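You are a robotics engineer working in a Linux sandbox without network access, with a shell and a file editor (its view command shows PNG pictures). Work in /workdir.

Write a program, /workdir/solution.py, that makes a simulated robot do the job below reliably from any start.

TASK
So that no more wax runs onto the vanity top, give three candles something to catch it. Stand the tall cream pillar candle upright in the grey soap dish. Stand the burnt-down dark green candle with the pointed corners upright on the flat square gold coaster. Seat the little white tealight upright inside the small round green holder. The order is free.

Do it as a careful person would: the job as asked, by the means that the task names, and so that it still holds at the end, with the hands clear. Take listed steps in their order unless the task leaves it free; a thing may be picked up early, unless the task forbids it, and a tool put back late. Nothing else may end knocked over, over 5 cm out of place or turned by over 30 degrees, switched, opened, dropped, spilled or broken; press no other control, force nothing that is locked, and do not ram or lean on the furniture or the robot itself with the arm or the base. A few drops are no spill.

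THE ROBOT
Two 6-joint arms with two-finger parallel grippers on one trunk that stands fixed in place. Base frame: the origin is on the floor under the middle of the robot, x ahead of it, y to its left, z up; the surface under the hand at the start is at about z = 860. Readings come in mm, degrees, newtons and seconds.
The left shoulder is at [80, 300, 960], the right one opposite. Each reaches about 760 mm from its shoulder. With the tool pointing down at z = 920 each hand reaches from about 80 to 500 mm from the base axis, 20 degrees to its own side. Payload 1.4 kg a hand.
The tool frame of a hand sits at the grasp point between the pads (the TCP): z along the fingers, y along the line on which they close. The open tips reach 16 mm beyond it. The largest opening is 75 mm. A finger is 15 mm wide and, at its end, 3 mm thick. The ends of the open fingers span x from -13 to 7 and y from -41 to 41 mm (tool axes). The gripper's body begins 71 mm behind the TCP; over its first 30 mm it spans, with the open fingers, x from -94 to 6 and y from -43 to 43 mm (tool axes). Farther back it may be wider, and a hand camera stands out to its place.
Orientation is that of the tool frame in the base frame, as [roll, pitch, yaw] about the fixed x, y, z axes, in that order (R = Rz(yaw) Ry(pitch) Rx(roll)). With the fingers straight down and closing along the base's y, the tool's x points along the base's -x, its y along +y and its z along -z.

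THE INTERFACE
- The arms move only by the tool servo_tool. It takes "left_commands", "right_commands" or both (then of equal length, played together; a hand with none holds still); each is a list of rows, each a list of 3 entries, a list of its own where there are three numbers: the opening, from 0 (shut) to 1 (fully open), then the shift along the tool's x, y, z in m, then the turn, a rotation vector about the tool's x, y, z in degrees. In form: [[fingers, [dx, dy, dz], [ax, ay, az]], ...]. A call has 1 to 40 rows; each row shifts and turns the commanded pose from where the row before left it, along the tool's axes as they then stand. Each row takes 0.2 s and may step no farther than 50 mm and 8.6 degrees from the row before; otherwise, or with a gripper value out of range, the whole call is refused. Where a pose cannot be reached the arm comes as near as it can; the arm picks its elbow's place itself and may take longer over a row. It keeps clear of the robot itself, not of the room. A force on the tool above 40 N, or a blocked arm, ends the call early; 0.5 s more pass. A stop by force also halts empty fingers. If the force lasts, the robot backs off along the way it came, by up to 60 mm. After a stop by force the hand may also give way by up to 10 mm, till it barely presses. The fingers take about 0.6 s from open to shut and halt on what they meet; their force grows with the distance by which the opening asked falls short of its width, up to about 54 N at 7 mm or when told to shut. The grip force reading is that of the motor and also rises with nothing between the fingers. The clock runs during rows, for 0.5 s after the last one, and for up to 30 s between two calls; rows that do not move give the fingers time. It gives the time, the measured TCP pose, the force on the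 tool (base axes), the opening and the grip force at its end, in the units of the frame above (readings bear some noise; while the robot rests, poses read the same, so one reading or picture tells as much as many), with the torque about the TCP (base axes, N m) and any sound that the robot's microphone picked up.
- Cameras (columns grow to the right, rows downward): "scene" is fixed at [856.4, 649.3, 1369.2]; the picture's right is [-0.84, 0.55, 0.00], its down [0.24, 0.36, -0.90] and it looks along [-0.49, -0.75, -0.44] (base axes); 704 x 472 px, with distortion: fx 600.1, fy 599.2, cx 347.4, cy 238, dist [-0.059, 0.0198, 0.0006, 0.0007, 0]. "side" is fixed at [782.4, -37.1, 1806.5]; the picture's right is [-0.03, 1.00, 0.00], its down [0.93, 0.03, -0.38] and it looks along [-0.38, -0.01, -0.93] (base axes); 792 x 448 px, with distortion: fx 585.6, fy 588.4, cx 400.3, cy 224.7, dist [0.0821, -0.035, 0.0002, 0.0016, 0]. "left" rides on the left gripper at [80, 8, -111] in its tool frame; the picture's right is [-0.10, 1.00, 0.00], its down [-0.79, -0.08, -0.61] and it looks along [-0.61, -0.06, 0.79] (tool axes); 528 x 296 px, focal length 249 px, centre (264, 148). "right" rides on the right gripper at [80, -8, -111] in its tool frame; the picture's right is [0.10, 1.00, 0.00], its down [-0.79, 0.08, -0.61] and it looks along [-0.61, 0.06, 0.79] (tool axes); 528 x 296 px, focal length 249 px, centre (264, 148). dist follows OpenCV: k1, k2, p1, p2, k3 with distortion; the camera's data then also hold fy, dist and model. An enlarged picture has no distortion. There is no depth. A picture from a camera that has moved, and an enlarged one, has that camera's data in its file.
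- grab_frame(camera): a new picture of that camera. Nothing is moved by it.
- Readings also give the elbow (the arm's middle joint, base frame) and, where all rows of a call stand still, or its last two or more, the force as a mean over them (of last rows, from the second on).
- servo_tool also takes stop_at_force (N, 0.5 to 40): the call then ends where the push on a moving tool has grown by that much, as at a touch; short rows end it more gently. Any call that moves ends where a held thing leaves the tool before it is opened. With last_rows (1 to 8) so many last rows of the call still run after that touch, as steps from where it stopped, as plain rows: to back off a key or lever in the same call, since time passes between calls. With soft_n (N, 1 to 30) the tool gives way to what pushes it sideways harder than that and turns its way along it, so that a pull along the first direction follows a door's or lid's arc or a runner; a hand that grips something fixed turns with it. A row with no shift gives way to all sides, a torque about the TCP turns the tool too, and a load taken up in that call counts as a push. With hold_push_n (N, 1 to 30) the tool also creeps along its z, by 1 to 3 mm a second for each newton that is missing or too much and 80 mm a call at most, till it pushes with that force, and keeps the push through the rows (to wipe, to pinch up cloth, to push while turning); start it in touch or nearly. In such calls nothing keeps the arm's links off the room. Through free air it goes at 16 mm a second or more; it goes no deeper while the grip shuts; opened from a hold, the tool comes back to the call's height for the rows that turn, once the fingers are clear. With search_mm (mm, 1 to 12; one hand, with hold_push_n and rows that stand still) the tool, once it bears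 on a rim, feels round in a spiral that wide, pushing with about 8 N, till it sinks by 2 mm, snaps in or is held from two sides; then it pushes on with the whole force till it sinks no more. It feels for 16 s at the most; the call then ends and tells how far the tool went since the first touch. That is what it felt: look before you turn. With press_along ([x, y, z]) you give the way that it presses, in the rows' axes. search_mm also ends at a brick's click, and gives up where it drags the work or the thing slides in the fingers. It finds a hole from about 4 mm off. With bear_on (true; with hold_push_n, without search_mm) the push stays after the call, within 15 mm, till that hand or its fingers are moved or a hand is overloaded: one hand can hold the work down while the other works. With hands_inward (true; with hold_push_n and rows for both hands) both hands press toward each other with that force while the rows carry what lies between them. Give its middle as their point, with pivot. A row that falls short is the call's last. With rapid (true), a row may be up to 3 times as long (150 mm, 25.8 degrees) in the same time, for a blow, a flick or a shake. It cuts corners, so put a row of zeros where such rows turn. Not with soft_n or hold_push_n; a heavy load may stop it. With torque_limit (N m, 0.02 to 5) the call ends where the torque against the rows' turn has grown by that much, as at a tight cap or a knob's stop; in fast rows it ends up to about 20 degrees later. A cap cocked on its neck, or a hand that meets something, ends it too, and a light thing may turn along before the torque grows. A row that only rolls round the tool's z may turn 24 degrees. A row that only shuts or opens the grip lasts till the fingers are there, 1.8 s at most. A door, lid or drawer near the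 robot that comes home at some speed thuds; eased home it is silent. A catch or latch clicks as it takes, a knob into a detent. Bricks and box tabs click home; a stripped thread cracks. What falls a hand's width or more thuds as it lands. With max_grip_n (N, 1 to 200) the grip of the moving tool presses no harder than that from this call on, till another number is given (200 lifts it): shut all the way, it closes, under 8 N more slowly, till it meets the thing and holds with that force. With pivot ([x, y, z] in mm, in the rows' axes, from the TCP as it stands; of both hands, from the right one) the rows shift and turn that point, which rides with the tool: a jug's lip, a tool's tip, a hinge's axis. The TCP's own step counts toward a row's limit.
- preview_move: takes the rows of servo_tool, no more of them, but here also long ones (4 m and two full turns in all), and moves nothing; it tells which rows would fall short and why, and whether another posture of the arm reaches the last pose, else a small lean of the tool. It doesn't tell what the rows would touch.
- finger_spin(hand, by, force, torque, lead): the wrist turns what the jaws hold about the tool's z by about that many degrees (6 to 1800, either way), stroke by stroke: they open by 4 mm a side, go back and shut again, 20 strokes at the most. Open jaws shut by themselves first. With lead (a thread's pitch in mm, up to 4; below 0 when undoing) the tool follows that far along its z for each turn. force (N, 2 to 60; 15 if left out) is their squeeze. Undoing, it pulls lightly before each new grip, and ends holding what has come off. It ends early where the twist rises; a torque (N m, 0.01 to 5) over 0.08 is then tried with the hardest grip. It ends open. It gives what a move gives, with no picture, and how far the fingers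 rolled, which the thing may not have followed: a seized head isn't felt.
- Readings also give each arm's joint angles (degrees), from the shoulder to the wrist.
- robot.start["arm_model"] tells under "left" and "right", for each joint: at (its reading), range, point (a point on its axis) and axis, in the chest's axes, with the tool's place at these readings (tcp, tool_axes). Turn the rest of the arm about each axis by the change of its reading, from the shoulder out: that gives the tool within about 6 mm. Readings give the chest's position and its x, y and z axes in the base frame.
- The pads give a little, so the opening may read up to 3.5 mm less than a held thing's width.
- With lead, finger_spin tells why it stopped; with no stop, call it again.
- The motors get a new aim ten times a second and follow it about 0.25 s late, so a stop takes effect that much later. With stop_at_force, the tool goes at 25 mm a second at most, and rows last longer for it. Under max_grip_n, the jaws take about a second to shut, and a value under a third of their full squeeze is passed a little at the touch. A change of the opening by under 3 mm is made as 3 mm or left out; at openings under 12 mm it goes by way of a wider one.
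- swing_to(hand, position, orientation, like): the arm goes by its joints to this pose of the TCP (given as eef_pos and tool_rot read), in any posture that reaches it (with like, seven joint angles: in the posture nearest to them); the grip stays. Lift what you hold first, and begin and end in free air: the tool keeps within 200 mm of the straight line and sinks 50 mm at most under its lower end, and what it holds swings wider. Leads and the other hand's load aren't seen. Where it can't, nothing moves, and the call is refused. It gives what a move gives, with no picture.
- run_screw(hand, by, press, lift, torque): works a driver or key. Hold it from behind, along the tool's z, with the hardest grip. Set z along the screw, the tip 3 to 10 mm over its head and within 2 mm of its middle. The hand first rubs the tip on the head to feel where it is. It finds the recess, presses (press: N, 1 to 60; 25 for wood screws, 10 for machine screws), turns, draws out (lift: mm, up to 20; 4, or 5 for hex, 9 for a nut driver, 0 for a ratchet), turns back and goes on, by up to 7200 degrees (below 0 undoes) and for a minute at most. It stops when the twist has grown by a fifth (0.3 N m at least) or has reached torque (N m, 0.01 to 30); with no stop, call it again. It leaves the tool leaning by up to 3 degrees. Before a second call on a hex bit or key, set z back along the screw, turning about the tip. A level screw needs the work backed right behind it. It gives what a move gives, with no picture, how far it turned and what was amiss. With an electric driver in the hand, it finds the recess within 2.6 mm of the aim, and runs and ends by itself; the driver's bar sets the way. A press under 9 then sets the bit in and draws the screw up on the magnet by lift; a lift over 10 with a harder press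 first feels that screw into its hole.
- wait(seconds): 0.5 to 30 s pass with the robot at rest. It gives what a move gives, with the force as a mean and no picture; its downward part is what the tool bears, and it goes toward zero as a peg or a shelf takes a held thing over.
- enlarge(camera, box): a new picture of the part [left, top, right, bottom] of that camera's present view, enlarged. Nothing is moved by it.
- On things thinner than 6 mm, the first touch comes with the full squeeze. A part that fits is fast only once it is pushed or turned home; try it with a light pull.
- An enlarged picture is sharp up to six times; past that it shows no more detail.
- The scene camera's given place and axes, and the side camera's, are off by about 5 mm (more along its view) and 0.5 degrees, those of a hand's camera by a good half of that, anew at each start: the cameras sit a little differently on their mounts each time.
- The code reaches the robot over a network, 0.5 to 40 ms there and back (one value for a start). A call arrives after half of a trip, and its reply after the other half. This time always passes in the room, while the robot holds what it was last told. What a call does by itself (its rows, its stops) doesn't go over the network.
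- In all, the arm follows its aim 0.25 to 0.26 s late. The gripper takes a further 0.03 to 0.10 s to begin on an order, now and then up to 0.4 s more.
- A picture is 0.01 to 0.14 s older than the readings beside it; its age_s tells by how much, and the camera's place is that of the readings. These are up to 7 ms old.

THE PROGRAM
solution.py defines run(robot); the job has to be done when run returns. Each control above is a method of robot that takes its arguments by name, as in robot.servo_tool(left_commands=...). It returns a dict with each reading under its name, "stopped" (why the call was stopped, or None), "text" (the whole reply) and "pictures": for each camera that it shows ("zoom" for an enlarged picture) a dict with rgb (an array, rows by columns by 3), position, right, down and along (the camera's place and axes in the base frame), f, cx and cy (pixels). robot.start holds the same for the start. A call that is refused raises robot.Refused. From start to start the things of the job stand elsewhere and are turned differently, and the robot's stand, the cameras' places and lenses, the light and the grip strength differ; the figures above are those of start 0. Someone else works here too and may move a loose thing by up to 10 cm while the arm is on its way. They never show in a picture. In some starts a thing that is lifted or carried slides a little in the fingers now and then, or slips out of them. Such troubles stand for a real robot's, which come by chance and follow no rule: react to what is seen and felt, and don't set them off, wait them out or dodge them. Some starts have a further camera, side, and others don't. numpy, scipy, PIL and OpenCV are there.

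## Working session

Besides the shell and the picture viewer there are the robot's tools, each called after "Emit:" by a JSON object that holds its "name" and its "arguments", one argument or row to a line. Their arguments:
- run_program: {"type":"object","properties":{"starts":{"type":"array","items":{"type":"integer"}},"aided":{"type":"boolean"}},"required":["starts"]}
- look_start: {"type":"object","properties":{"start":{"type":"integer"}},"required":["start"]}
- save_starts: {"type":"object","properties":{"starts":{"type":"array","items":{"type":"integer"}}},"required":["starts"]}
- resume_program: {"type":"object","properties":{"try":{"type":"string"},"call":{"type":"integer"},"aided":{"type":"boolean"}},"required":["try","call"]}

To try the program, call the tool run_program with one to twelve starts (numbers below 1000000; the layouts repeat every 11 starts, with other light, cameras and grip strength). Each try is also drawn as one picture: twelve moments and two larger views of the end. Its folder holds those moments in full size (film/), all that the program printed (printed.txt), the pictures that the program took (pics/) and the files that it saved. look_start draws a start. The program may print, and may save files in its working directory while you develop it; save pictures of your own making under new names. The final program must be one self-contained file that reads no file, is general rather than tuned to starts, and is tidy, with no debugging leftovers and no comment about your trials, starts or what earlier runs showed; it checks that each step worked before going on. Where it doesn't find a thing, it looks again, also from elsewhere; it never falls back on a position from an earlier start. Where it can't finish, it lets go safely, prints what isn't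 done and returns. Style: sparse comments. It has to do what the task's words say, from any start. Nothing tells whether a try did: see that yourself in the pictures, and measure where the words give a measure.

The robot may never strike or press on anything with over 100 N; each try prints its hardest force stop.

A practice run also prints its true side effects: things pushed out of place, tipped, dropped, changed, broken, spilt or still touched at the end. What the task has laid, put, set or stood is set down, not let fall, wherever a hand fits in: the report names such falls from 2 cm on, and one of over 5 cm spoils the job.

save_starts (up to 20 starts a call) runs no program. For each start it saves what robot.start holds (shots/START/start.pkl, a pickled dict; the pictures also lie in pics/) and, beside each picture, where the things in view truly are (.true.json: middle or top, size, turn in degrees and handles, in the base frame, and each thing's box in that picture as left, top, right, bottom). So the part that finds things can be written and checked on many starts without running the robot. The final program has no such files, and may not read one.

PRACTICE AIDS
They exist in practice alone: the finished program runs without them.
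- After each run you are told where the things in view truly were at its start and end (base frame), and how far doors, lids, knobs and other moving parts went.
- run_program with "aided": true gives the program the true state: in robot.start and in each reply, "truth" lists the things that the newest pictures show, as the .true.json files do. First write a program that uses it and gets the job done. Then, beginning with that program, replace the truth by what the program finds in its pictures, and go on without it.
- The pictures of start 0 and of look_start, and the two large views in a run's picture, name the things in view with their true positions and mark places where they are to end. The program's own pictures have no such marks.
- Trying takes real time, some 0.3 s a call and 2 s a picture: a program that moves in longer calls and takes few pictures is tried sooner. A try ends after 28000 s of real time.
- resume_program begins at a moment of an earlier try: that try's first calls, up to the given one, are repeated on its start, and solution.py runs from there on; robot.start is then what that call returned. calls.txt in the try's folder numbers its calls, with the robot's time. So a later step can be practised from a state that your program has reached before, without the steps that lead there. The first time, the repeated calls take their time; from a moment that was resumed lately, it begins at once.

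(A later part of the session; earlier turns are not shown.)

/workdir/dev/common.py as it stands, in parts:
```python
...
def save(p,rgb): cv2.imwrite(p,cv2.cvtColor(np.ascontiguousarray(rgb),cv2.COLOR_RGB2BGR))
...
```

Emit:
{"name": "run_program", "arguments": {
  "starts": [300,301,302,303,304,305,306,307,308,309,310]
}}

```text
start 300: the program ran to its end; ended at 261 s after 262 calls; force stops 0; side effects: none; picture: runs/033_start300/film.png
truly, at the start (base frame, mm): pillar candle middle [617.0, 230.0, 919.0], turned 68.0 degrees; soap dish middle [412.0, 340.0, 872.0], turned 60.0 degrees; burnt-down candle middle [600.0, 18.0, 892.0], turned -90.0 degrees; candle coaster middle [540.0, -120.0, 861.0], turned -90.0 degrees; tealight middle [433.0, 9.0, 868.0], turned -47.0 degrees; tealight holder top [410.0, 114.0, 868.0], turned -121.0 degrees; lighter safety slide middle [440.0, -384.0, 882.0], slid to 0.0 (shut 0.0, open 10.0); candle lighter middle [440.0, -454.0, 870.0], turned -90.0 degrees; lighter button middle [440.0, -434.0, 884.0], slid to -0.0 (shut 0.0, open 5.0); plastic scraper middle [520.0, -385.0, 867.0], turned -90.0 degrees; tealight holder middle [410.0, 114.0, 873.0], turned -121.0 degrees; small dish middle [655.0, -245.0, 875.0], turned -90.0 degrees; corner cabinet drawer middle [650.0, -405.0, 737.0], slid to 0.0 (shut 0.0, open 615.0); hair dryer middle [716.0, -489.0, 883.0], turned -90.0 degrees; cool shot button middle [701.0, -508.0, 887.0], slid to -0.0 (shut 0.0, open 4.0); bath oil bottle middle [789.0, -241.0, 919.0], turned -125.0 degrees
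truly, at the end (base frame, mm): pillar candle middle [412.0, 338.0, 929.0], turned 80.0 degrees; soap dish middle [412.0, 340.0, 872.0], turned 60.0 degrees; burnt-down candle middle [543.0, -120.0, 894.0], turned -88.0 degrees; candle coaster middle [540.0, -120.0, 861.0], turned -90.0 degrees; tealight middle [409.0, 115.0, 876.0], turned -37.0 degrees; tealight holder top [410.0, 114.0, 868.0], turned -121.0 degrees; lighter safety slide middle [440.0, -384.0, 882.0], slid to 0.0 (shut 0.0, open 10.0); lighter button middle [440.0, -434.0, 884.0], slid to -0.0 (shut 0.0, open 5.0); candle lighter middle [440.0, -454.0, 870.0], turned -90.0 degrees; plastic scraper middle [520.0, -385.0, 867.0], turned -90.0 degrees; tealight holder middle [410.0, 114.0, 873.0], turned -121.0 degrees; small dish middle [655.0, -245.0, 875.0], turned -90.0 degrees; hair dryer middle [716.0, -489.0, 883.0], turned -90.0 degrees
truly, parts that move: lighter safety slide slides from 0 (shut) to 10 (open) mm: 0 at the start, 0 to 0 on the way, 0 at the end; lighter button slides from 0 (shut) to 5 (open) mm: -0 at the start, -0 to -0 on the way, -0 at the end; corner cabinet drawer slides from 0 (shut) to 615 (open) mm: 0 at the start, 0 to 0 on the way, 0 at the end; cool shot button slides from 0 (shut) to 4 (open) mm: -0 at the start, -0 to -0 on the way, -0 at the end; top vanity drawer slides from 0 (shut) to 615 (open) mm: 0 at the start, 0 to 0 on the way, 0 at the end; spray bottle trigger turns from 0 (shut) to 20 (open) degrees: -0 at the start, -0 to -0 on the way, -0 at the end; soap pump slides from 0 (shut) to 9 (open) mm: -0 at the start, -0 to -0 on the way, -0 at the end; second vanity drawer slides from 0 (shut) to 615 (open) mm: 0 at the start, 0 to 0 on the way, 0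 at the end
Hitch: the right hand doesn't see the green candle where it was
Done: the pillar candle onto the soap dish
Done: the green candle onto the coaster
Done: the tealight onto the holder

start 301: the program ran to its end; ended at 379 s after 346 calls; force stops 0; side effects: none; picture: runs/033_start301/film.png
truly, at the start (base frame, mm): pillar candle middle [683.0, 252.0, 919.0], turned 4.0 degrees; soap dish middle [555.0, 312.0, 872.0], turned -101.0 degrees; burnt-down candle middle [650.0, -32.0, 892.0], turned -90.0 degrees; candle coaster middle [590.0, -170.0, 861.0], turned -90.0 degrees; tealight middle [498.0, -106.0, 868.0], turned -24.0 degrees; tealight holder top [512.0, 16.0, 868.0], turned 90.0 degrees; lighter safety slide middle [490.0, -434.0, 882.0], slid to 0.0 (shut 0.0, open 10.0); candle lighter middle [490.0, -504.0, 870.0], turned -90.0 degrees; lighter button middle [490.0, -484.0, 884.0], slid to -0.0 (shut 0.0, open 5.0); plastic scraper middle [570.0, -435.0, 867.0], turned -90.0 degrees; small dish middle [705.0, -295.0, 875.0], turned -90.0 degrees; tealight holder middle [512.0, 16.0, 873.0], turned 90.0 degrees; face cloth middle [518.0, 648.0, 863.0], its own corners [[425.0, 745.0, 863.0], [419.0, 561.0, 864.0], [605.0, 554.0, 863.0], [610.0, 738.0, 863.0]], 100% lying open; corner cabinet drawer middle [700.0, -455.0, 737.0], slid to 0.0 (shut 0.0, open 615.0); candle snuffer middle [763.0, 190.0, 877.0], turned 88.0 degrees; top vanity drawer middle [701.0, 80.0, 742.0], slid to 0.0 (shut 0.0, open 615.0)
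truly, at the end (base frame, mm): pillar candle middle [557.0, 313.0, 929.0], turned 11.0 degrees; soap dish middle [555.0, 312.0, 872.0], turned -101.0 degrees; burnt-down candle middle [594.0, -169.0, 894.0], turned -88.0 degrees; candle coaster middle [590.0, -170.0, 861.0], turned -90.0 degrees; tealight middle [512.0, 16.0, 876.0], turned -10.0 degrees; tealight holder top [512.0, 16.0, 868.0], turned 90.0 degrees; lighter safety slide middle [490.0, -434.0, 882.0], slid to 0.0 (shut 0.0, open 10.0); candle lighter middle [490.0, -504.0, 870.0], turned -90.0 degrees; lighter button middle [490.0, -484.0, 884.0], slid to -0.0 (shut 0.0, open 5.0); plastic scraper middle [570.0, -435.0, 867.0], turned -90.0 degrees; tealight holder middle [512.0, 16.0, 873.0], turned 90.0 degrees; face cloth middle [518.0, 648.0, 863.0], its own corners [[425.0, 745.0, 863.0], [419.0, 561.0, 864.0], [605.0, 554.0, 863.0], [610.0, 738.0, 863.0]], 100% lying open; vanity light switch middle [200.0, -735.0, 1175.0], turned to 25.0 degrees (shut -25.0, open 25.0)
truly, parts that move: lighter safety slide slides from 0 (shut) to 10 (open) mm: 0 at the start, 0 to 0 on the way, 0 at the end; lighter button slides from 0 (shut) to 5 (open) mm: -0 at the start, -0 to -0 on the way, -0 at the end; corner cabinet drawer slides from 0 (shut) to 615 (open) mm: 0 at the start, 0 to 0 on the way, 0 at the end; top vanity drawer slides from 0 (shut) to 615 (open) mm: 0 at the start, 0 to 0 on the way, 0 at the end; cool shot button slides from 0 (shut) to 4 (open) mm: -0 at the start, -0 to -0 on the way, -0 at the end; vanity light switch turns from -25 (shut) to 25 (open) degrees: 25 at the start, 25 to 25 on the way, 25 at the end; spray bottle trigger turns from 0 (shut) to 20 (open) degrees: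 -0 at the start, -0 to -0 on the way, -0 at the end; soap pump slides from 0 (shut) to 9 (open) mm: -0 at the start, -0 to -0 on the way, -0 at the end
Hitch: the right hand doesn't see the green candle where it was
Hitch: the right arm stopped: stopped in row 4 (right hand): the held thing left the tool; the commanded pose is now the measured one
Done: the pillar candle onto the soap dish
Done: the green candle onto the coaster
Done: the tealight onto the holder

start 302: the program ran to its end; ended at 279 s after 281 calls; force stops 0; side effects: none; picture: runs/033_start302/film.png
truly, at the start (base frame, mm): pillar candle middle [625.0, 158.0, 919.0], turned -75.0 degrees; soap dish middle [434.0, 319.0, 872.0], turned -9.0 degrees; burnt-down candle middle [600.0, -32.0, 892.0], turned -90.0 degrees; candle coaster middle [540.0, -170.0, 861.0], turned -90.0 degrees; tealight middle [457.0, 69.0, 868.0], turned -150.0 degrees; tealight holder top [378.0, 89.0, 868.0], turned -174.0 degrees; lighter safety slide middle [440.0, -434.0, 882.0], slid to 0.0 (shut 0.0, open 10.0); candle lighter middle [440.0, -504.0, 870.0], turned -90.0 degrees; plastic scraper middle [520.0, -435.0, 867.0], turned -90.0 degrees; lighter button middle [440.0, -484.0, 884.0], slid to -0.0 (shut 0.0, open 5.0); tealight holder middle [378.0, 89.0, 873.0], turned -174.0 degrees; small dish middle [655.0, -295.0, 875.0], turned -90.0 degrees; corner cabinet drawer middle [650.0, -455.0, 737.0], slid to 0.0 (shut 0.0, open 615.0); hair dryer middle [716.0, -539.0, 883.0], turned -90.0 degrees; face cloth middle [468.0, 648.0, 863.0], its own corners [[375.0, 745.0, 863.0], [369.0, 561.0, 864.0], [555.0, 554.0, 863.0], [560.0, 738.0, 863.0]], 100% lying open; bath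 oil bottle middle [789.0, -291.0, 919.0], turned -125.0 degrees
truly, at the end (base frame, mm): pillar candle middle [435.0, 319.0, 929.0], turned -57.0 degrees; soap dish middle [434.0, 319.0, 872.0], turned -9.0 degrees; burnt-down candle middle [542.0, -170.0, 894.0], turned -89.0 degrees; candle coaster middle [540.0, -170.0, 861.0], turned -90.0 degrees; tealight middle [376.0, 89.0, 876.0], turned 177.0 degrees; tealight holder top [378.0, 89.0, 868.0], turned -174.0 degrees; candle lighter middle [440.0, -504.0, 870.0], turned -90.0 degrees; lighter button middle [440.0, -484.0, 884.0], slid to -0.0 (shut 0.0, open 5.0); plastic scraper middle [520.0, -435.0, 867.0], turned -90.0 degrees; tealight holder middle [378.0, 89.0, 873.0], turned -174.0 degrees; small dish middle [655.0, -295.0, 875.0], turned -90.0 degrees; face cloth middle [468.0, 648.0, 863.0], its own corners [[375.0, 745.0, 863.0], [369.0, 561.0, 864.0], [555.0, 554.0, 863.0], [560.0, 738.0, 863.0]], 100% lying open; vanity light switch middle [150.0, -735.0, 1175.0], turned to 25.0 degrees (shut -25.0, open 25.0)
truly, parts that move: lighter safety slide slides from 0 (shut) to 10 (open) mm: 0 at the start, 0 to 0 on the way, 0 at the end; lighter button slides from 0 (shut) to 5 (open) mm: -0 at the start, -0 to -0 on the way, -0 at the end; corner cabinet drawer slides from 0 (shut) to 615 (open) mm: 0 at the start, 0 to 0 on the way, 0 at the end; cool shot button slides from 0 (shut) to 4 (open) mm: -0 at the start, -0 to -0 on the way, -0 at the end; vanity light switch turns from -25 (shut) to 25 (open) degrees: 25 at the start, 25 to 25 on the way, 25 at the end; top vanity drawer slides from 0 (shut) to 615 (open) mm: 0 at the start, 0 to 0 on the way, 0 at the end; spray bottle trigger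 turns from 0 (shut) to 20 (open) degrees: -0 at the start, -0 to -0 on the way, -0 at the end; soap pump slides from 0 (shut) to 9 (open) mm: -0 at the start, -0 to -0 on the way, -0 at the end
Hitch: the left hand doesn't see the tealight where it was
Done: the pillar candle onto the soap dish
Done: the green candle onto the coaster
Done: the tealight onto the holder

start 303: the program ran to its end; ended at 254 s after 263 calls; force stops 0; side effects: none; picture: runs/033_start303/film.png
truly, at the start (base frame, mm): pillar candle middle [589.0, 153.0, 919.0], turned -69.0 degrees; soap dish middle [458.0, 224.0, 872.0], turned -176.0 degrees; burnt-down candle middle [600.0, -32.0, 892.0], turned -90.0 degrees; candle coaster middle [540.0, -170.0, 861.0], turned -90.0 degrees; tealight middle [413.0, -188.0, 868.0], turned 28.0 degrees; tealight holder top [403.0, 22.0, 868.0], turned -78.0 degrees; lighter safety slide middle [440.0, -434.0, 882.0], slid to 0.0 (shut 0.0, open 10.0); candle lighter middle [440.0, -504.0, 870.0], turned -90.0 degrees; plastic scraper middle [520.0, -435.0, 867.0], turned -90.0 degrees; lighter button middle [440.0, -484.0, 884.0], slid to -0.0 (shut 0.0, open 5.0); small dish middle [655.0, -295.0, 875.0], turned -90.0 degrees; tealight holder middle [403.0, 22.0, 873.0], turned -78.0 degrees; corner cabinet drawer middle [650.0, -455.0, 737.0], slid to 0.0 (shut 0.0, open 615.0); hair dryer middle [716.0, -539.0, 883.0], turned -90.0 degrees; face cloth middle [468.0, 648.0, 863.0], its own corners [[375.0, 745.0, 863.0], [369.0, 561.0, 864.0], [555.0, 554.0, 863.0], [560.0, 738.0, 863.0]], 100% lying open; bath oil bottle middle [789.0, -291.0, 919.0], turned -125.0 degrees
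truly, at the end (base frame, mm): pillar candle middle [459.0, 223.0, 929.0], turned -65.0 degrees; soap dish middle [458.0, 224.0, 872.0], turned -176.0 degrees; burnt-down candle middle [543.0, -171.0, 894.0], turned -90.0 degrees; candle coaster middle [540.0, -170.0, 861.0], turned -90.0 degrees; tealight middle [403.0, 23.0, 876.0], turned 54.0 degrees; tealight holder top [403.0, 22.0, 868.0], turned -78.0 degrees; lighter safety slide middle [440.0, -434.0, 882.0], slid to 0.0 (shut 0.0, open 10.0); candle lighter middle [440.0, -504.0, 870.0], turned -90.0 degrees; lighter button middle [440.0, -484.0, 884.0], slid to -0.0 (shut 0.0, open 5.0); plastic scraper middle [520.0, -435.0, 867.0], turned -90.0 degrees; tealight holder middle [403.0, 22.0, 873.0], turned -78.0 degrees; small dish middle [655.0, -295.0, 875.0], turned -90.0 degrees; face cloth middle [468.0, 648.0, 863.0], its own corners [[375.0, 745.0, 863.0], [369.0, 561.0, 864.0], [555.0, 554.0, 863.0], [560.0, 738.0, 863.0]], 100% lying open
truly, parts that move: lighter safety slide slides from 0 (shut) to 10 (open) mm: 0 at the start, 0 to 0 on the way, 0 at the end; lighter button slides from 0 (shut) to 5 (open) mm: -0 at the start, -0 to -0 on the way, -0 at the end; corner cabinet drawer slides from 0 (shut) to 615 (open) mm: 0 at the start, 0 to 0 on the way, 0 at the end; cool shot button slides from 0 (shut) to 4 (open) mm: -0 at the start, -0 to -0 on the way, -0 at the end; top vanity drawer slides from 0 (shut) to 615 (open) mm: 0 at the start, 0 to 0 on the way, 0 at the end; soap pump slides from 0 (shut) to 9 (open) mm: -0 at the start, -0 to -0 on the way, -0 at the end; second vanity drawer slides from 0 (shut) to 615 (open) mm: 0 at the start, 0 to 0 on the way, 0 at the end
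Done: the pillar candle onto the soap dish
Done: the green candle onto the coaster
Done: the tealight onto the holder

start 304: the program ran to its end; ended at 360 s after 366 calls; force stops 0; side effects: none; picture: runs/033_start304/film.png
truly, at the start (base frame, mm): pillar candle middle [652.0, 143.0, 919.0], turned 12.0 degrees; soap dish middle [457.0, 234.0, 872.0], turned 97.0 degrees; burnt-down candle middle [650.0, -82.0, 892.0], turned -90.0 degrees; candle coaster middle [590.0, -220.0, 861.0], turned -90.0 degrees; tealight middle [500.0, -175.0, 868.0], turned 36.0 degrees; tealight holder top [481.0, 77.0, 868.0], turned 166.0 degrees; lighter safety slide middle [490.0, -484.0, 882.0], slid to 0.0 (shut 0.0, open 10.0); candle lighter middle [490.0, -554.0, 870.0], turned -90.0 degrees; plastic scraper middle [570.0, -485.0, 867.0], turned -90.0 degrees; lighter button middle [490.0, -534.0, 884.0], slid to -0.0 (shut 0.0, open 5.0); tealight holder middle [481.0, 77.0, 873.0], turned 166.0 degrees; small dish middle [705.0, -345.0, 875.0], turned -90.0 degrees; face cloth middle [518.0, 598.0, 863.0], its own corners [[425.0, 695.0, 863.0], [419.0, 511.0, 864.0], [605.0, 504.0, 863.0], [610.0, 688.0, 863.0]], 100% lying open; corner cabinet drawer middle [700.0, -505.0, 737.0], slid to 0.0 (shut 0.0, open 615.0); hair dryer middle [766.0, -589.0, 883.0], turned -90.0 degrees; bath oil bottle middle [839.0, -341.0, 919.0], turned -125.0 degrees
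truly, at the end (base frame, mm): pillar candle middle [459.0, 233.0, 929.0], turned 33.0 degrees; soap dish middle [457.0, 234.0, 872.0], turned 97.0 degrees; burnt-down candle middle [592.0, -221.0, 894.0], turned -90.0 degrees; candle coaster middle [590.0, -220.0, 861.0], turned -90.0 degrees; tealight middle [481.0, 78.0, 876.0], turned 63.0 degrees; tealight holder top [481.0, 77.0, 868.0], turned 166.0 degrees; lighter safety slide middle [490.0, -484.0, 882.0], slid to 0.0 (shut 0.0, open 10.0); candle lighter middle [490.0, -554.0, 870.0], turned -90.0 degrees; lighter button middle [490.0, -534.0, 884.0], slid to -0.0 (shut 0.0, open 5.0); tealight holder middle [481.0, 77.0, 873.0], turned 166.0 degrees; plastic scraper middle [570.0, -485.0, 867.0], turned -90.0 degrees; face cloth middle [518.0, 598.0, 863.0], its own corners [[425.0, 695.0, 863.0], [419.0, 511.0, 864.0], [605.0, 504.0, 863.0], [610.0, 688.0, 863.0]], 100% lying open
truly, parts that move: lighter safety slide slides from 0 (shut) to 10 (open) mm: 0 at the start, 0 to 0 on the way, 0 at the end; lighter button slides from 0 (shut) to 5 (open) mm: -0 at the start, -0 to -0 on the way, -0 at the end; corner cabinet drawer slides from 0 (shut) to 615 (open) mm: 0 at the start, 0 to 0 on the way, 0 at the end; top vanity drawer slides from 0 (shut) to 615 (open) mm: 0 at the start, 0 to 0 on the way, 0 at the end; candle warmer switch slides from 0 (shut) to 17 (open) mm: 0 at the start, 0 to 0 on the way, 0 at the end; second vanity drawer slides from 0 (shut) to 615 (open) mm: 0 at the start, 0 to 0 on the way, 0 at the end; spray bottle trigger turns from 0 (shut) to 20 (open) degrees: -0 at the start, -0 to -0 on the way, -0 at the end; soap pump slides from 0 (shut) to 9 (open) mm: -0 at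 the start, -0 to -0 on the way, -0 at the end
Hitch: the left hand doesn't see the pillar candle where it was
Done: the pillar candle onto the soap dish
Done: the green candle onto the coaster
Done: the tealight onto the holder

start 305: the program ran to its end; ended at 228 s after 238 calls; force stops 0; side effects: none; picture: runs/033_start305/film.png
truly, at the start (base frame, mm): pillar candle middle [552.0, 197.0, 919.0], turned -169.0 degrees; soap dish middle [473.0, 333.0, 872.0], turned -21.0 degrees; burnt-down candle middle [550.0, 18.0, 892.0], turned -90.0 degrees; candle coaster middle [490.0, -120.0, 861.0], turned -90.0 degrees; tealight middle [326.0, 106.0, 868.0], turned -107.0 degrees; tealight holder top [392.0, -17.0, 868.0], turned -96.0 degrees; candle lighter middle [390.0, -454.0, 870.0], turned -90.0 degrees; lighter button middle [390.0, -434.0, 884.0], slid to -0.0 (shut 0.0, open 5.0); plastic scraper middle [470.0, -385.0, 867.0], turned -90.0 degrees; tealight holder middle [392.0, -17.0, 873.0], turned -96.0 degrees; small dish middle [605.0, -245.0, 875.0], turned -90.0 degrees; corner cabinet drawer middle [600.0, -405.0, 737.0], slid to 0.0 (shut 0.0, open 615.0); candle snuffer middle [663.0, 240.0, 877.0], turned 88.0 degrees; hair dryer middle [666.0, -489.0, 883.0], turned -90.0 degrees; top vanity drawer middle [601.0, 130.0, 742.0], slid to 0.0 (shut 0.0, open 615.0); cool shot button middle [651.0, -508.0, 887.0], slid to -0.0 (shut 0.0, open 4.0)
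truly, at the end (base frame, mm): pillar candle middle [473.0, 334.0, 929.0], turned -152.0 degrees; soap dish middle [473.0, 333.0, 872.0], turned -21.0 degrees; burnt-down candle middle [492.0, -120.0, 894.0], turned -90.0 degrees; candle coaster middle [490.0, -120.0, 861.0], turned -90.0 degrees; tealight middle [392.0, -17.0, 876.0], turned -115.0 degrees; tealight holder top [392.0, -17.0, 868.0], turned -96.0 degrees; lighter safety slide middle [390.0, -384.0, 882.0], slid to 0.0 (shut 0.0, open 10.0); lighter button middle [390.0, -434.0, 884.0], slid to -0.0 (shut 0.0, open 5.0); candle lighter middle [390.0, -454.0, 870.0], turned -90.0 degrees; plastic scraper middle [470.0, -385.0, 867.0], turned -90.0 degrees; small dish middle [605.0, -245.0, 875.0], turned -90.0 degrees; tealight holder middle [392.0, -17.0, 873.0], turned -96.0 degrees; hair dryer middle [666.0, -489.0, 883.0], turned -90.0 degrees; vanity light switch middle [100.0, -685.0, 1175.0], turned to 25.0 degrees (shut -25.0, open 25.0); candle snuffer middle [663.0, 240.0, 877.0], turned 88.0 degrees; cool shot button middle [651.0, -508.0, 887.0], slid to -0.0 (shut 0.0, open 4.0)
truly, parts that move: lighter button slides from 0 (shut) to 5 (open) mm: -0 at the start, -0 to -0 on the way, -0 at the end; corner cabinet drawer slides from 0 (shut) to 615 (open) mm: 0 at the start, 0 to 0 on the way, 0 at the end; top vanity drawer slides from 0 (shut) to 615 (open) mm: 0 at the start, 0 to 0 on the way, 0 at the end; cool shot button slides from 0 (shut) to 4 (open) mm: -0 at the start, -0 to -0 on the way, -0 at the end; hair dryer switch slides from 0 (shut) to 28 (open) mm: 0 at the start, 0 to 0 on the way, 0 at the end; vanity light switch turns from -25 (shut) to 25 (open) degrees: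 25 at the start, 25 to 25 on the way, 25 at the end; lighter safety slide slides from 0 (shut) to 10 (open) mm: 0 at the start, 0 to 0 on the way, 0 at the end; soap pump slides from 0 (shut) to 9 (open) mm: -0 at the start, -0 to -0 on the way, -0 at the end
Done: the pillar candle onto the soap dish
Done: the green candle onto the coaster
Done: the tealight onto the holder

start 306: the program ran to its end; ended at 387 s after 363 calls; force stops 0; side effects: none; picture: runs/033_start306/film.png
truly, at the start (base frame, mm): pillar candle middle [635.0, 230.0, 919.0], turned -42.0 degrees; soap dish middle [605.0, 390.0, 872.0], turned 50.0 degrees; burnt-down candle middle [650.0, 18.0, 892.0], turned -90.0 degrees; candle coaster middle [590.0, -120.0, 861.0], turned -90.0 degrees; tealight middle [454.0, -150.0, 868.0], turned 84.0 degrees; tealight holder top [494.0, 91.0, 868.0], turned 134.0 degrees; candle lighter middle [490.0, -454.0, 870.0], turned -90.0 degrees; lighter button middle [490.0, -434.0, 884.0], slid to -0.0 (shut 0.0, open 5.0); plastic scraper middle [570.0, -385.0, 867.0], turned -90.0 degrees; tealight holder middle [494.0, 91.0, 873.0], turned 134.0 degrees; small dish middle [705.0, -245.0, 875.0], turned -90.0 degrees; corner cabinet drawer middle [700.0, -405.0, 737.0], slid to 0.0 (shut 0.0, open 615.0); candle snuffer middle [763.0, 240.0, 877.0], turned 88.0 degrees; hair dryer middle [766.0, -489.0, 883.0], turned -90.0 degrees; top vanity drawer middle [701.0, 130.0, 742.0], slid to 0.0 (shut 0.0, open 615.0); cool shot button middle [751.0, -508.0, 887.0], slid to -0.0 (shut 0.0, open 4.0)
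truly, at the end (base frame, mm): pillar candle middle [608.0, 391.0, 929.0], turned -26.0 degrees; soap dish middle [605.0, 390.0, 872.0], turned 50.0 degrees; burnt-down candle middle [592.0, -119.0, 894.0], turned -89.0 degrees; candle coaster middle [590.0, -120.0, 861.0], turned -90.0 degrees; tealight middle [493.0, 91.0, 876.0], turned 104.0 degrees; tealight holder top [494.0, 91.0, 868.0], turned 134.0 degrees; lighter safety slide middle [490.0, -384.0, 882.0], slid to 0.0 (shut 0.0, open 10.0); lighter button middle [490.0, -434.0, 884.0], slid to -0.0 (shut 0.0, open 5.0); candle lighter middle [490.0, -454.0, 870.0], turned -90.0 degrees; plastic scraper middle [570.0, -385.0, 867.0], turned -90.0 degrees; tealight holder middle [494.0, 91.0, 873.0], turned 134.0 degrees; vanity light switch middle [200.0, -685.0, 1175.0], turned to 25.0 degrees (shut -25.0, open 25.0)
truly, parts that move: lighter button slides from 0 (shut) to 5 (open) mm: -0 at the start, -0 to -0 on the way, -0 at the end; corner cabinet drawer slides from 0 (shut) to 615 (open) mm: 0 at the start, 0 to 0 on the way, 0 at the end; top vanity drawer slides from 0 (shut) to 615 (open) mm: 0 at the start, 0 to 0 on the way, 0 at the end; cool shot button slides from 0 (shut) to 4 (open) mm: -0 at the start, -0 to -0 on the way, -0 at the end; hair dryer switch slides from 0 (shut) to 28 (open) mm: 0 at the start, 0 to 0 on the way, 0 at the end; vanity light switch turns from -25 (shut) to 25 (open) degrees: 25 at the start, 25 to 25 on the way, 25 at the end; lighter safety slide slides from 0 (shut) to 10 (open) mm: 0 at the start, 0 to 0 on the way, 0 at the end; spray bottle trigger turns from 0 (shut) to 20 (open) degrees: -0 at the start, -0 to -0 on the way, -0 at the end
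Hitch: the left hand doesn't see the green candle where it was
Hitch: the left hand falls short of its aim
Done: the pillar candle onto the soap dish
Done: the green candle onto the coaster
Done: the tealight onto the holder

start 307: the program ran to its end; ended at 270 s after 269 calls; force stops 0; side effects: none; picture: runs/033_start307/film.png
truly, at the start (base frame, mm): pillar candle middle [575.0, 198.0, 919.0], turned 91.0 degrees; soap dish middle [464.0, 305.0, 872.0], turned 4.0 degrees; burnt-down candle middle [600.0, 18.0, 892.0], turned -90.0 degrees; candle coaster middle [540.0, -120.0, 861.0], turned -90.0 degrees; tealight middle [398.0, 36.0, 868.0], turned -136.0 degrees; tealight holder top [490.0, 107.0, 868.0], turned -165.0 degrees; lighter safety slide middle [440.0, -384.0, 882.0], slid to 0.0 (shut 0.0, open 10.0); candle lighter middle [440.0, -454.0, 870.0], turned -90.0 degrees; lighter button middle [440.0, -434.0, 884.0], slid to -0.0 (shut 0.0, open 5.0); plastic scraper middle [520.0, -385.0, 867.0], turned -90.0 degrees; small dish middle [655.0, -245.0, 875.0], turned -90.0 degrees; tealight holder middle [490.0, 107.0, 873.0], turned -165.0 degrees; corner cabinet drawer middle [650.0, -405.0, 737.0], slid to 0.0 (shut 0.0, open 615.0); hair dryer middle [716.0, -489.0, 883.0], turned -90.0 degrees; cool shot button middle [701.0, -508.0, 887.0], slid to -0.0 (shut 0.0, open 4.0); hair dryer switch middle [712.0, -529.0, 907.0], slid to 0.0 (shut 0.0, open 28.0)
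truly, at the end (base frame, mm): pillar candle middle [465.0, 305.0, 929.0], turned 102.0 degrees; soap dish middle [464.0, 305.0, 872.0], turned 4.0 degrees; burnt-down candle middle [543.0, -119.0, 894.0], turned -90.0 degrees; candle coaster middle [540.0, -120.0, 861.0], turned -90.0 degrees; tealight middle [490.0, 107.0, 876.0], turned -123.0 degrees; tealight holder top [490.0, 107.0, 868.0], turned -164.0 degrees; lighter button middle [440.0, -434.0, 884.0], slid to -0.0 (shut 0.0, open 5.0); candle lighter middle [440.0, -454.0, 870.0], turned -90.0 degrees; plastic scraper middle [520.0, -385.0, 867.0], turned -90.0 degrees; tealight holder middle [490.0, 107.0, 873.0], turned -164.0 degrees; small dish middle [655.0, -245.0, 875.0], turned -90.0 degrees; hair dryer middle [716.0, -489.0, 883.0], turned -90.0 degrees
truly, parts that move: lighter safety slide slides from 0 (shut) to 10 (open) mm: 0 at the start, 0 to 0 on the way, 0 at the end; lighter button slides from 0 (shut) to 5 (open) mm: -0 at the start, -0 to -0 on the way, -0 at the end; corner cabinet drawer slides from 0 (shut) to 615 (open) mm: 0 at the start, 0 to 0 on the way, 0 at the end; cool shot button slides from 0 (shut) to 4 (open) mm: -0 at the start, -0 to -0 on the way, -0 at the end; hair dryer switch slides from 0 (shut) to 28 (open) mm: 0 at the start, 0 to 0 on the way, 0 at the end; top vanity drawer slides from 0 (shut) to 615 (open) mm: 0 at the start, 0 to 0 on the way, 0 at the end; soap pump slides from 0 (shut) to 9 (open) mm: -0 at the start, -0 to -0 on the way, -0 at the end; second vanity drawer slides from 0 (shut) to 615 (open) mm: 0 at the start, 0 to 0 on the way, 0 at the end
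Hitch: the right hand doesn't see the green candle where it was
Done: the pillar candle onto the soap dish
Done: the green candle onto the coaster
Done: the tealight onto the holder

start 308: the program ran to its end; ended at 324 s after 325 calls; force stops 0; side effects: none; picture: runs/033_start308/film.png
truly, at the start (base frame, mm): pillar candle middle [652.0, 69.0, 919.0], turned 171.0 degrees; soap dish middle [525.0, 165.0, 872.0], turned 53.0 degrees; burnt-down candle middle [650.0, -132.0, 892.0], turned -90.0 degrees; candle coaster middle [590.0, -270.0, 861.0], turned -90.0 degrees; tealight middle [470.0, -287.0, 868.0], turned 102.0 degrees; tealight holder top [552.0, -81.0, 868.0], turned 137.0 degrees; lighter safety slide middle [490.0, -534.0, 882.0], slid to 0.0 (shut 0.0, open 10.0); tealight holder middle [552.0, -81.0, 873.0], turned 137.0 degrees; face cloth middle [518.0, 548.0, 863.0], its own corners [[425.0, 645.0, 863.0], [419.0, 461.0, 864.0], [605.0, 454.0, 863.0], [610.0, 638.0, 863.0]], 100% lying open; candle lighter middle [490.0, -604.0, 870.0], turned -90.0 degrees; plastic scraper middle [570.0, -535.0, 867.0], turned -90.0 degrees; lighter button middle [490.0, -584.0, 884.0], slid to -0.0 (shut 0.0, open 5.0); small dish middle [705.0, -395.0, 875.0], turned -90.0 degrees; corner cabinet drawer middle [700.0, -555.0, 737.0], slid to 0.0 (shut 0.0, open 615.0); candle snuffer middle [763.0, 90.0, 877.0], turned 88.0 degrees; top vanity drawer middle [701.0, -20.0, 742.0], slid to 0.0 (shut 0.0, open 615.0)
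truly, at the end (base frame, mm): pillar candle middle [527.0, 165.0, 929.0], turned 177.0 degrees; soap dish middle [525.0, 165.0, 872.0], turned 53.0 degrees; burnt-down candle middle [592.0, -271.0, 894.0], turned -89.0 degrees; candle coaster middle [590.0, -270.0, 861.0], turned -90.0 degrees; tealight middle [551.0, -80.0, 876.0], turned 124.0 degrees; tealight holder top [552.0, -81.0, 868.0], turned 136.0 degrees; lighter safety slide middle [490.0, -534.0, 882.0], slid to 0.0 (shut 0.0, open 10.0); candle lighter middle [490.0, -604.0, 870.0], turned -90.0 degrees; face cloth middle [518.0, 548.0, 863.0], its own corners [[425.0, 645.0, 863.0], [419.0, 461.0, 864.0], [605.0, 454.0, 863.0], [610.0, 638.0, 863.0]], 100% lying open; lighter button middle [490.0, -584.0, 884.0], slid to -0.0 (shut 0.0, open 5.0); plastic scraper middle [570.0, -535.0, 867.0], turned -90.0 degrees; tealight holder middle [552.0, -81.0, 873.0], turned 136.0 degrees
truly, parts that move: lighter safety slide slides from 0 (shut) to 10 (open) mm: 0 at the start, 0 to 0 on the way, 0 at the end; lighter button slides from 0 (shut) to 5 (open) mm: -0 at the start, -0 to -0 on the way, -0 at the end; corner cabinet drawer slides from 0 (shut) to 615 (open) mm: 0 at the start, 0 to 0 on the way, 0 at the end; top vanity drawer slides from 0 (shut) to 615 (open) mm: 0 at the start, 0 to 0 on the way, 0 at the end; spray bottle trigger turns from 0 (shut) to 20 (open) degrees: -0 at the start, -0 to -0 on the way, -0 at the end; second vanity drawer slides from 0 (shut) to 615 (open) mm: 0 at the start, 0 to 0 on the way, 0 at the end; soap pump slides from 0 (shut) to 9 (open) mm: -0 at the start, -0 to -0 on the way, -0 at the end
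Hitch: the right hand doesn't see the green candle where it was
Done: the pillar candle onto the soap dish
Done: the green candle onto the coaster
Done: the tealight onto the holder

start 309: the program ran to its end; ended at 302 s after 321 calls; force stops 0; side effects: none; picture: runs/033_start309/film.png
truly, at the start (base frame, mm): pillar candle middle [586.0, 113.0, 919.0], turned -100.0 degrees; soap dish middle [543.0, 306.0, 872.0], turned 87.0 degrees; burnt-down candle middle [600.0, -32.0, 892.0], turned -90.0 degrees; candle coaster middle [540.0, -170.0, 861.0], turned -90.0 degrees; tealight middle [500.0, -69.0, 868.0], turned 107.0 degrees; tealight holder top [493.0, 98.0, 868.0], turned -11.0 degrees; lighter safety slide middle [440.0, -434.0, 882.0], slid to 0.0 (shut 0.0, open 10.0); candle lighter middle [440.0, -504.0, 870.0], turned -90.0 degrees; plastic scraper middle [520.0, -435.0, 867.0], turned -90.0 degrees; tealight holder middle [493.0, 98.0, 873.0], turned -11.0 degrees; small dish middle [655.0, -295.0, 875.0], turned -90.0 degrees; corner cabinet drawer middle [650.0, -455.0, 737.0], slid to 0.0 (shut 0.0, open 615.0); candle snuffer middle [713.0, 190.0, 877.0], turned 88.0 degrees; face cloth middle [468.0, 648.0, 863.0], its own corners [[375.0, 745.0, 863.0], [369.0, 561.0, 864.0], [555.0, 554.0, 863.0], [560.0, 738.0, 863.0]], 100% lying open; hair dryer middle [716.0, -539.0, 883.0], turned -90.0 degrees; top vanity drawer middle [651.0, 80.0, 742.0], slid to 0.0 (shut 0.0, open 615.0)
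truly, at the end (base frame, mm): pillar candle middle [544.0, 305.0, 929.0], turned -81.0 degrees; soap dish middle [543.0, 306.0, 872.0], turned 87.0 degrees; burnt-down candle middle [543.0, -171.0, 894.0], turned -89.0 degrees; candle coaster middle [540.0, -170.0, 861.0], turned -90.0 degrees; tealight middle [493.0, 97.0, 876.0], turned 124.0 degrees; tealight holder top [493.0, 98.0, 868.0], turned -10.0 degrees; candle lighter middle [440.0, -504.0, 870.0], turned -90.0 degrees; lighter button middle [440.0, -484.0, 884.0], slid to -0.0 (shut 0.0, open 5.0); plastic scraper middle [520.0, -435.0, 867.0], turned -90.0 degrees; tealight holder middle [493.0, 98.0, 873.0], turned -10.0 degrees; small dish middle [655.0, -295.0, 875.0], turned -90.0 degrees; face cloth middle [468.0, 648.0, 863.0], its own corners [[375.0, 745.0, 863.0], [369.0, 561.0, 864.0], [555.0, 554.0, 863.0], [560.0, 738.0, 863.0]], 100% lying open
truly, parts that move: lighter safety slide slides from 0 (shut) to 10 (open) mm: 0 at the start, 0 to 0 on the way, 0 at the end; corner cabinet drawer slides from 0 (shut) to 615 (open) mm: 0 at the start, 0 to 0 on the way, 0 at the end; top vanity drawer slides from 0 (shut) to 615 (open) mm: 0 at the start, 0 to 0 on the way, 0 at the end; cool shot button slides from 0 (shut) to 4 (open) mm: -0 at the start, -0 to -0 on the way, -0 at the end; lighter button slides from 0 (shut) to 5 (open) mm: -0 at the start, -0 to -0 on the way, -0 at the end; soap pump slides from 0 (shut) to 9 (open) mm: -0 at the start, -0 to -0 on the way, -0 at the end; second vanity drawer slides from 0 (shut) to 615 (open) mm: 0 at the start, 0 to 0 on the way, 0 at the end; spray bottle trigger turns from 0 (shut) to 20 (open) degrees: -0 at the start, -0 to -0 on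 the way, -0 at the end
Done: the pillar candle onto the soap dish
Done: the green candle onto the coaster
Done: the tealight onto the holder

start 310: the program ran to its end; ended at 437 s after 409 calls; force stops 0; side effects: none; picture: runs/033_start310/film.png
truly, at the start (base frame, mm): pillar candle middle [617.0, 147.0, 919.0], turned 16.0 degrees; soap dish middle [480.0, 365.0, 872.0], turned 75.0 degrees; burnt-down candle middle [600.0, 18.0, 892.0], turned -90.0 degrees; candle coaster middle [540.0, -120.0, 861.0], turned -90.0 degrees; tealight middle [476.0, -37.0, 868.0], turned 27.0 degrees; tealight holder top [462.0, 138.0, 868.0], turned 155.0 degrees; candle lighter middle [440.0, -454.0, 870.0], turned -90.0 degrees; lighter button middle [440.0, -434.0, 884.0], slid to -0.0 (shut 0.0, open 5.0); plastic scraper middle [520.0, -385.0, 867.0], turned -90.0 degrees; tealight holder middle [462.0, 138.0, 873.0], turned 155.0 degrees; small dish middle [655.0, -245.0, 875.0], turned -90.0 degrees; corner cabinet drawer middle [650.0, -405.0, 737.0], slid to 0.0 (shut 0.0, open 615.0); candle snuffer middle [713.0, 240.0, 877.0], turned 88.0 degrees; hair dryer middle [716.0, -489.0, 883.0], turned -90.0 degrees; top vanity drawer middle [651.0, 130.0, 742.0], slid to 0.0 (shut 0.0, open 615.0); cool shot button middle [701.0, -508.0, 887.0], slid to -0.0 (shut 0.0, open 4.0)
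truly, at the end (base frame, mm): pillar candle middle [481.0, 365.0, 929.0], turned 38.0 degrees; soap dish middle [480.0, 365.0, 872.0], turned 75.0 degrees; burnt-down candle middle [540.0, -120.0, 894.0], turned 180.0 degrees; candle coaster middle [540.0, -120.0, 861.0], turned -90.0 degrees; tealight middle [461.0, 140.0, 876.0], turned 33.0 degrees; tealight holder top [462.0, 138.0, 868.0], turned 155.0 degrees; lighter safety slide middle [440.0, -384.0, 882.0], slid to 0.0 (shut 0.0, open 10.0); lighter button middle [440.0, -434.0, 884.0], slid to -0.0 (shut 0.0, open 5.0); candle lighter middle [440.0, -454.0, 870.0], turned -90.0 degrees; plastic scraper middle [520.0, -385.0, 867.0], turned -90.0 degrees; tealight holder middle [462.0, 138.0, 873.0], turned 155.0 degrees; vanity light switch middle [150.0, -685.0, 1175.0], turned to 25.0 degrees (shut -25.0, open 25.0); small dish middle [655.0, -245.0, 875.0], turned -90.0 degrees
truly, parts that move: lighter button slides from 0 (shut) to 5 (open) mm: -0 at the start, -0 to -0 on the way, -0 at the end; corner cabinet drawer slides from 0 (shut) to 615 (open) mm: 0 at the start, 0 to 0 on the way, 0 at the end; top vanity drawer slides from 0 (shut) to 615 (open) mm: 0 at the start, 0 to 0 on the way, 0 at the end; cool shot button slides from 0 (shut) to 4 (open) mm: -0 at the start, -0 to -0 on the way, -0 at the end; hair dryer switch slides from 0 (shut) to 28 (open) mm: 0 at the start, 0 to 0 on the way, 0 at the end; lighter safety slide slides from 0 (shut) to 10 (open) mm: 0 at the start, 0 to 0 on the way, 0 at the end; vanity light switch turns from -25 (shut) to 25 (open) degrees: 25 at the start, 25 to 25 on the way, 25 at the end; candle warmer switch slides from 0 (shut) to 17 (open) mm: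 0 at the start, 0 to 0 on the way, 0 at the end
Hitch: the right arm stopped: stopped in row 4 (right hand): the held thing left the tool; the commanded pose is now the measured one
Hitch: the right hand doesn't see the green candle where it was
Hitch: the right arm stopped: stopped in row 9 (right hand): the held thing left the tool; the commanded pose is now the measured one
Done: the pillar candle onto the soap dish
Done: the green candle onto the coaster
Done: the tealight onto the holder
```

```bash
cd /workdir; cmp solution.py final_v7.py && echo same; wc -l solution.py; ls -d runs/033_* ; ls runs/033_start300 runs/033_start300/film; for d in runs/033_start*; do echo "== $d"; cat $d/printed.txt; done
```

```text
same
1272 solution.py
runs/033_start300
runs/033_start301
runs/033_start302
runs/033_start303
runs/033_start304
runs/033_start305
runs/033_start306
runs/033_start307
runs/033_start308
runs/033_start309
runs/033_start310
runs/033_start300:
calls.txt
film
film.png
pics
printed.txt
solution.py

runs/033_start300/film:
00_0s.png
01_15s.png
02_28s.png
03_52s.png
04_69s.png
05_87s.png
06_109s.png
07_131s.png
08_155s.png
09_195s.png
10_228s.png
11_261s.png
== runs/033_start300
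Hitch: the right hand doesn't see the green candle where it was
Done: the pillar candle onto the soap dish
Done: the green candle onto the coaster
Done: the tealight onto the holder
== runs/033_start301
Hitch: the right hand doesn't see the green candle where it was
Hitch: the right arm stopped: stopped in row 4 (right hand): the held thing left the tool; the commanded pose is now the measured one
Done: the pillar candle onto the soap dish
Done: the green candle onto the coaster
Done: the tealight onto the holder
== runs/033_start302
Hitch: the left hand doesn't see the tealight where it was
Done: the pillar candle onto the soap dish
Done: the green candle onto the coaster
Done: the tealight onto the holder
== runs/033_start303
Done: the pillar candle onto the soap dish
Done: the green candle onto the coaster
Done: the tealight onto the holder
== runs/033_start304
Hitch: the left hand doesn't see the pillar candle where it was
Done: the pillar candle onto the soap dish
Done: the green candle onto the coaster
Done: the tealight onto the holder
== runs/033_start305
Done: the pillar candle onto the soap dish
Done: the green candle onto the coaster
Done: the tealight onto the holder
== runs/033_start306
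Hitch: the left hand doesn't see the green candle where it was
Hitch: the left hand falls short of its aim
Done: the pillar candle onto the soap dish
Done: the green candle onto the coaster
Done: the tealight onto the holder
== runs/033_start307
Hitch: the right hand doesn't see the green candle where it was
Done: the pillar candle onto the soap dish
Done: the green candle onto the coaster
Done: the tealight onto the holder
== runs/033_start308
Hitch: the right hand doesn't see the green candle where it was
Done: the pillar candle onto the soap dish
Done: the green candle onto the coaster
Done: the tealight onto the holder
== runs/033_start309
Done: the pillar candle onto the soap dish
Done: the green candle onto the coaster
Done: the tealight onto the holder
== runs/033_start310
Hitch: the right arm stopped: stopped in row 4 (right hand): the held thing left the tool; the commanded pose is now the measured one
Hitch: the right hand doesn't see the green candle where it was
Hitch: the right arm stopped: stopped in row 9 (right hand): the held thing left the tool; the commanded pose is now the measured one
Done: the pillar candle onto the soap dish
Done: the green candle onto the coaster
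Done: the tealight onto the holder
```

```bash
cd /workdir; python3 - <<'E'
from PIL import Image, ImageDraw
import glob
fs=[sorted(glob.glob(f'runs/033_start{s}/film/11_*.png'))[0] for s in range(300,311)]
ims=[Image.open(f).convert('RGB') for f in fs]
print([i.size for i in ims])
w=620;h=int(w*ims[0].height/ims[0].width)
S=Image.new('RGB',(3*w,4*h))
for k,i in enumerate(ims):
    t=i.resize((w,h),Image.LANCZOS);ImageDraw.Draw(t).text((5,5),str(300+k),fill='red')
    S.paste(t,((k%3)*w,(k//3)*h))
S.save('dev/end033.png')
E
for s in 300 305 310; do cmp solution.py runs/033_start$s/solution.py && echo same $s; done
```

```text
[(640, 400), (640, 400), (640, 400), (640, 400), (640, 400), (640, 400), (640, 400), (640, 400), (640, 400), (640, 400), (640, 400)]
same 300
same 305
same 310
```

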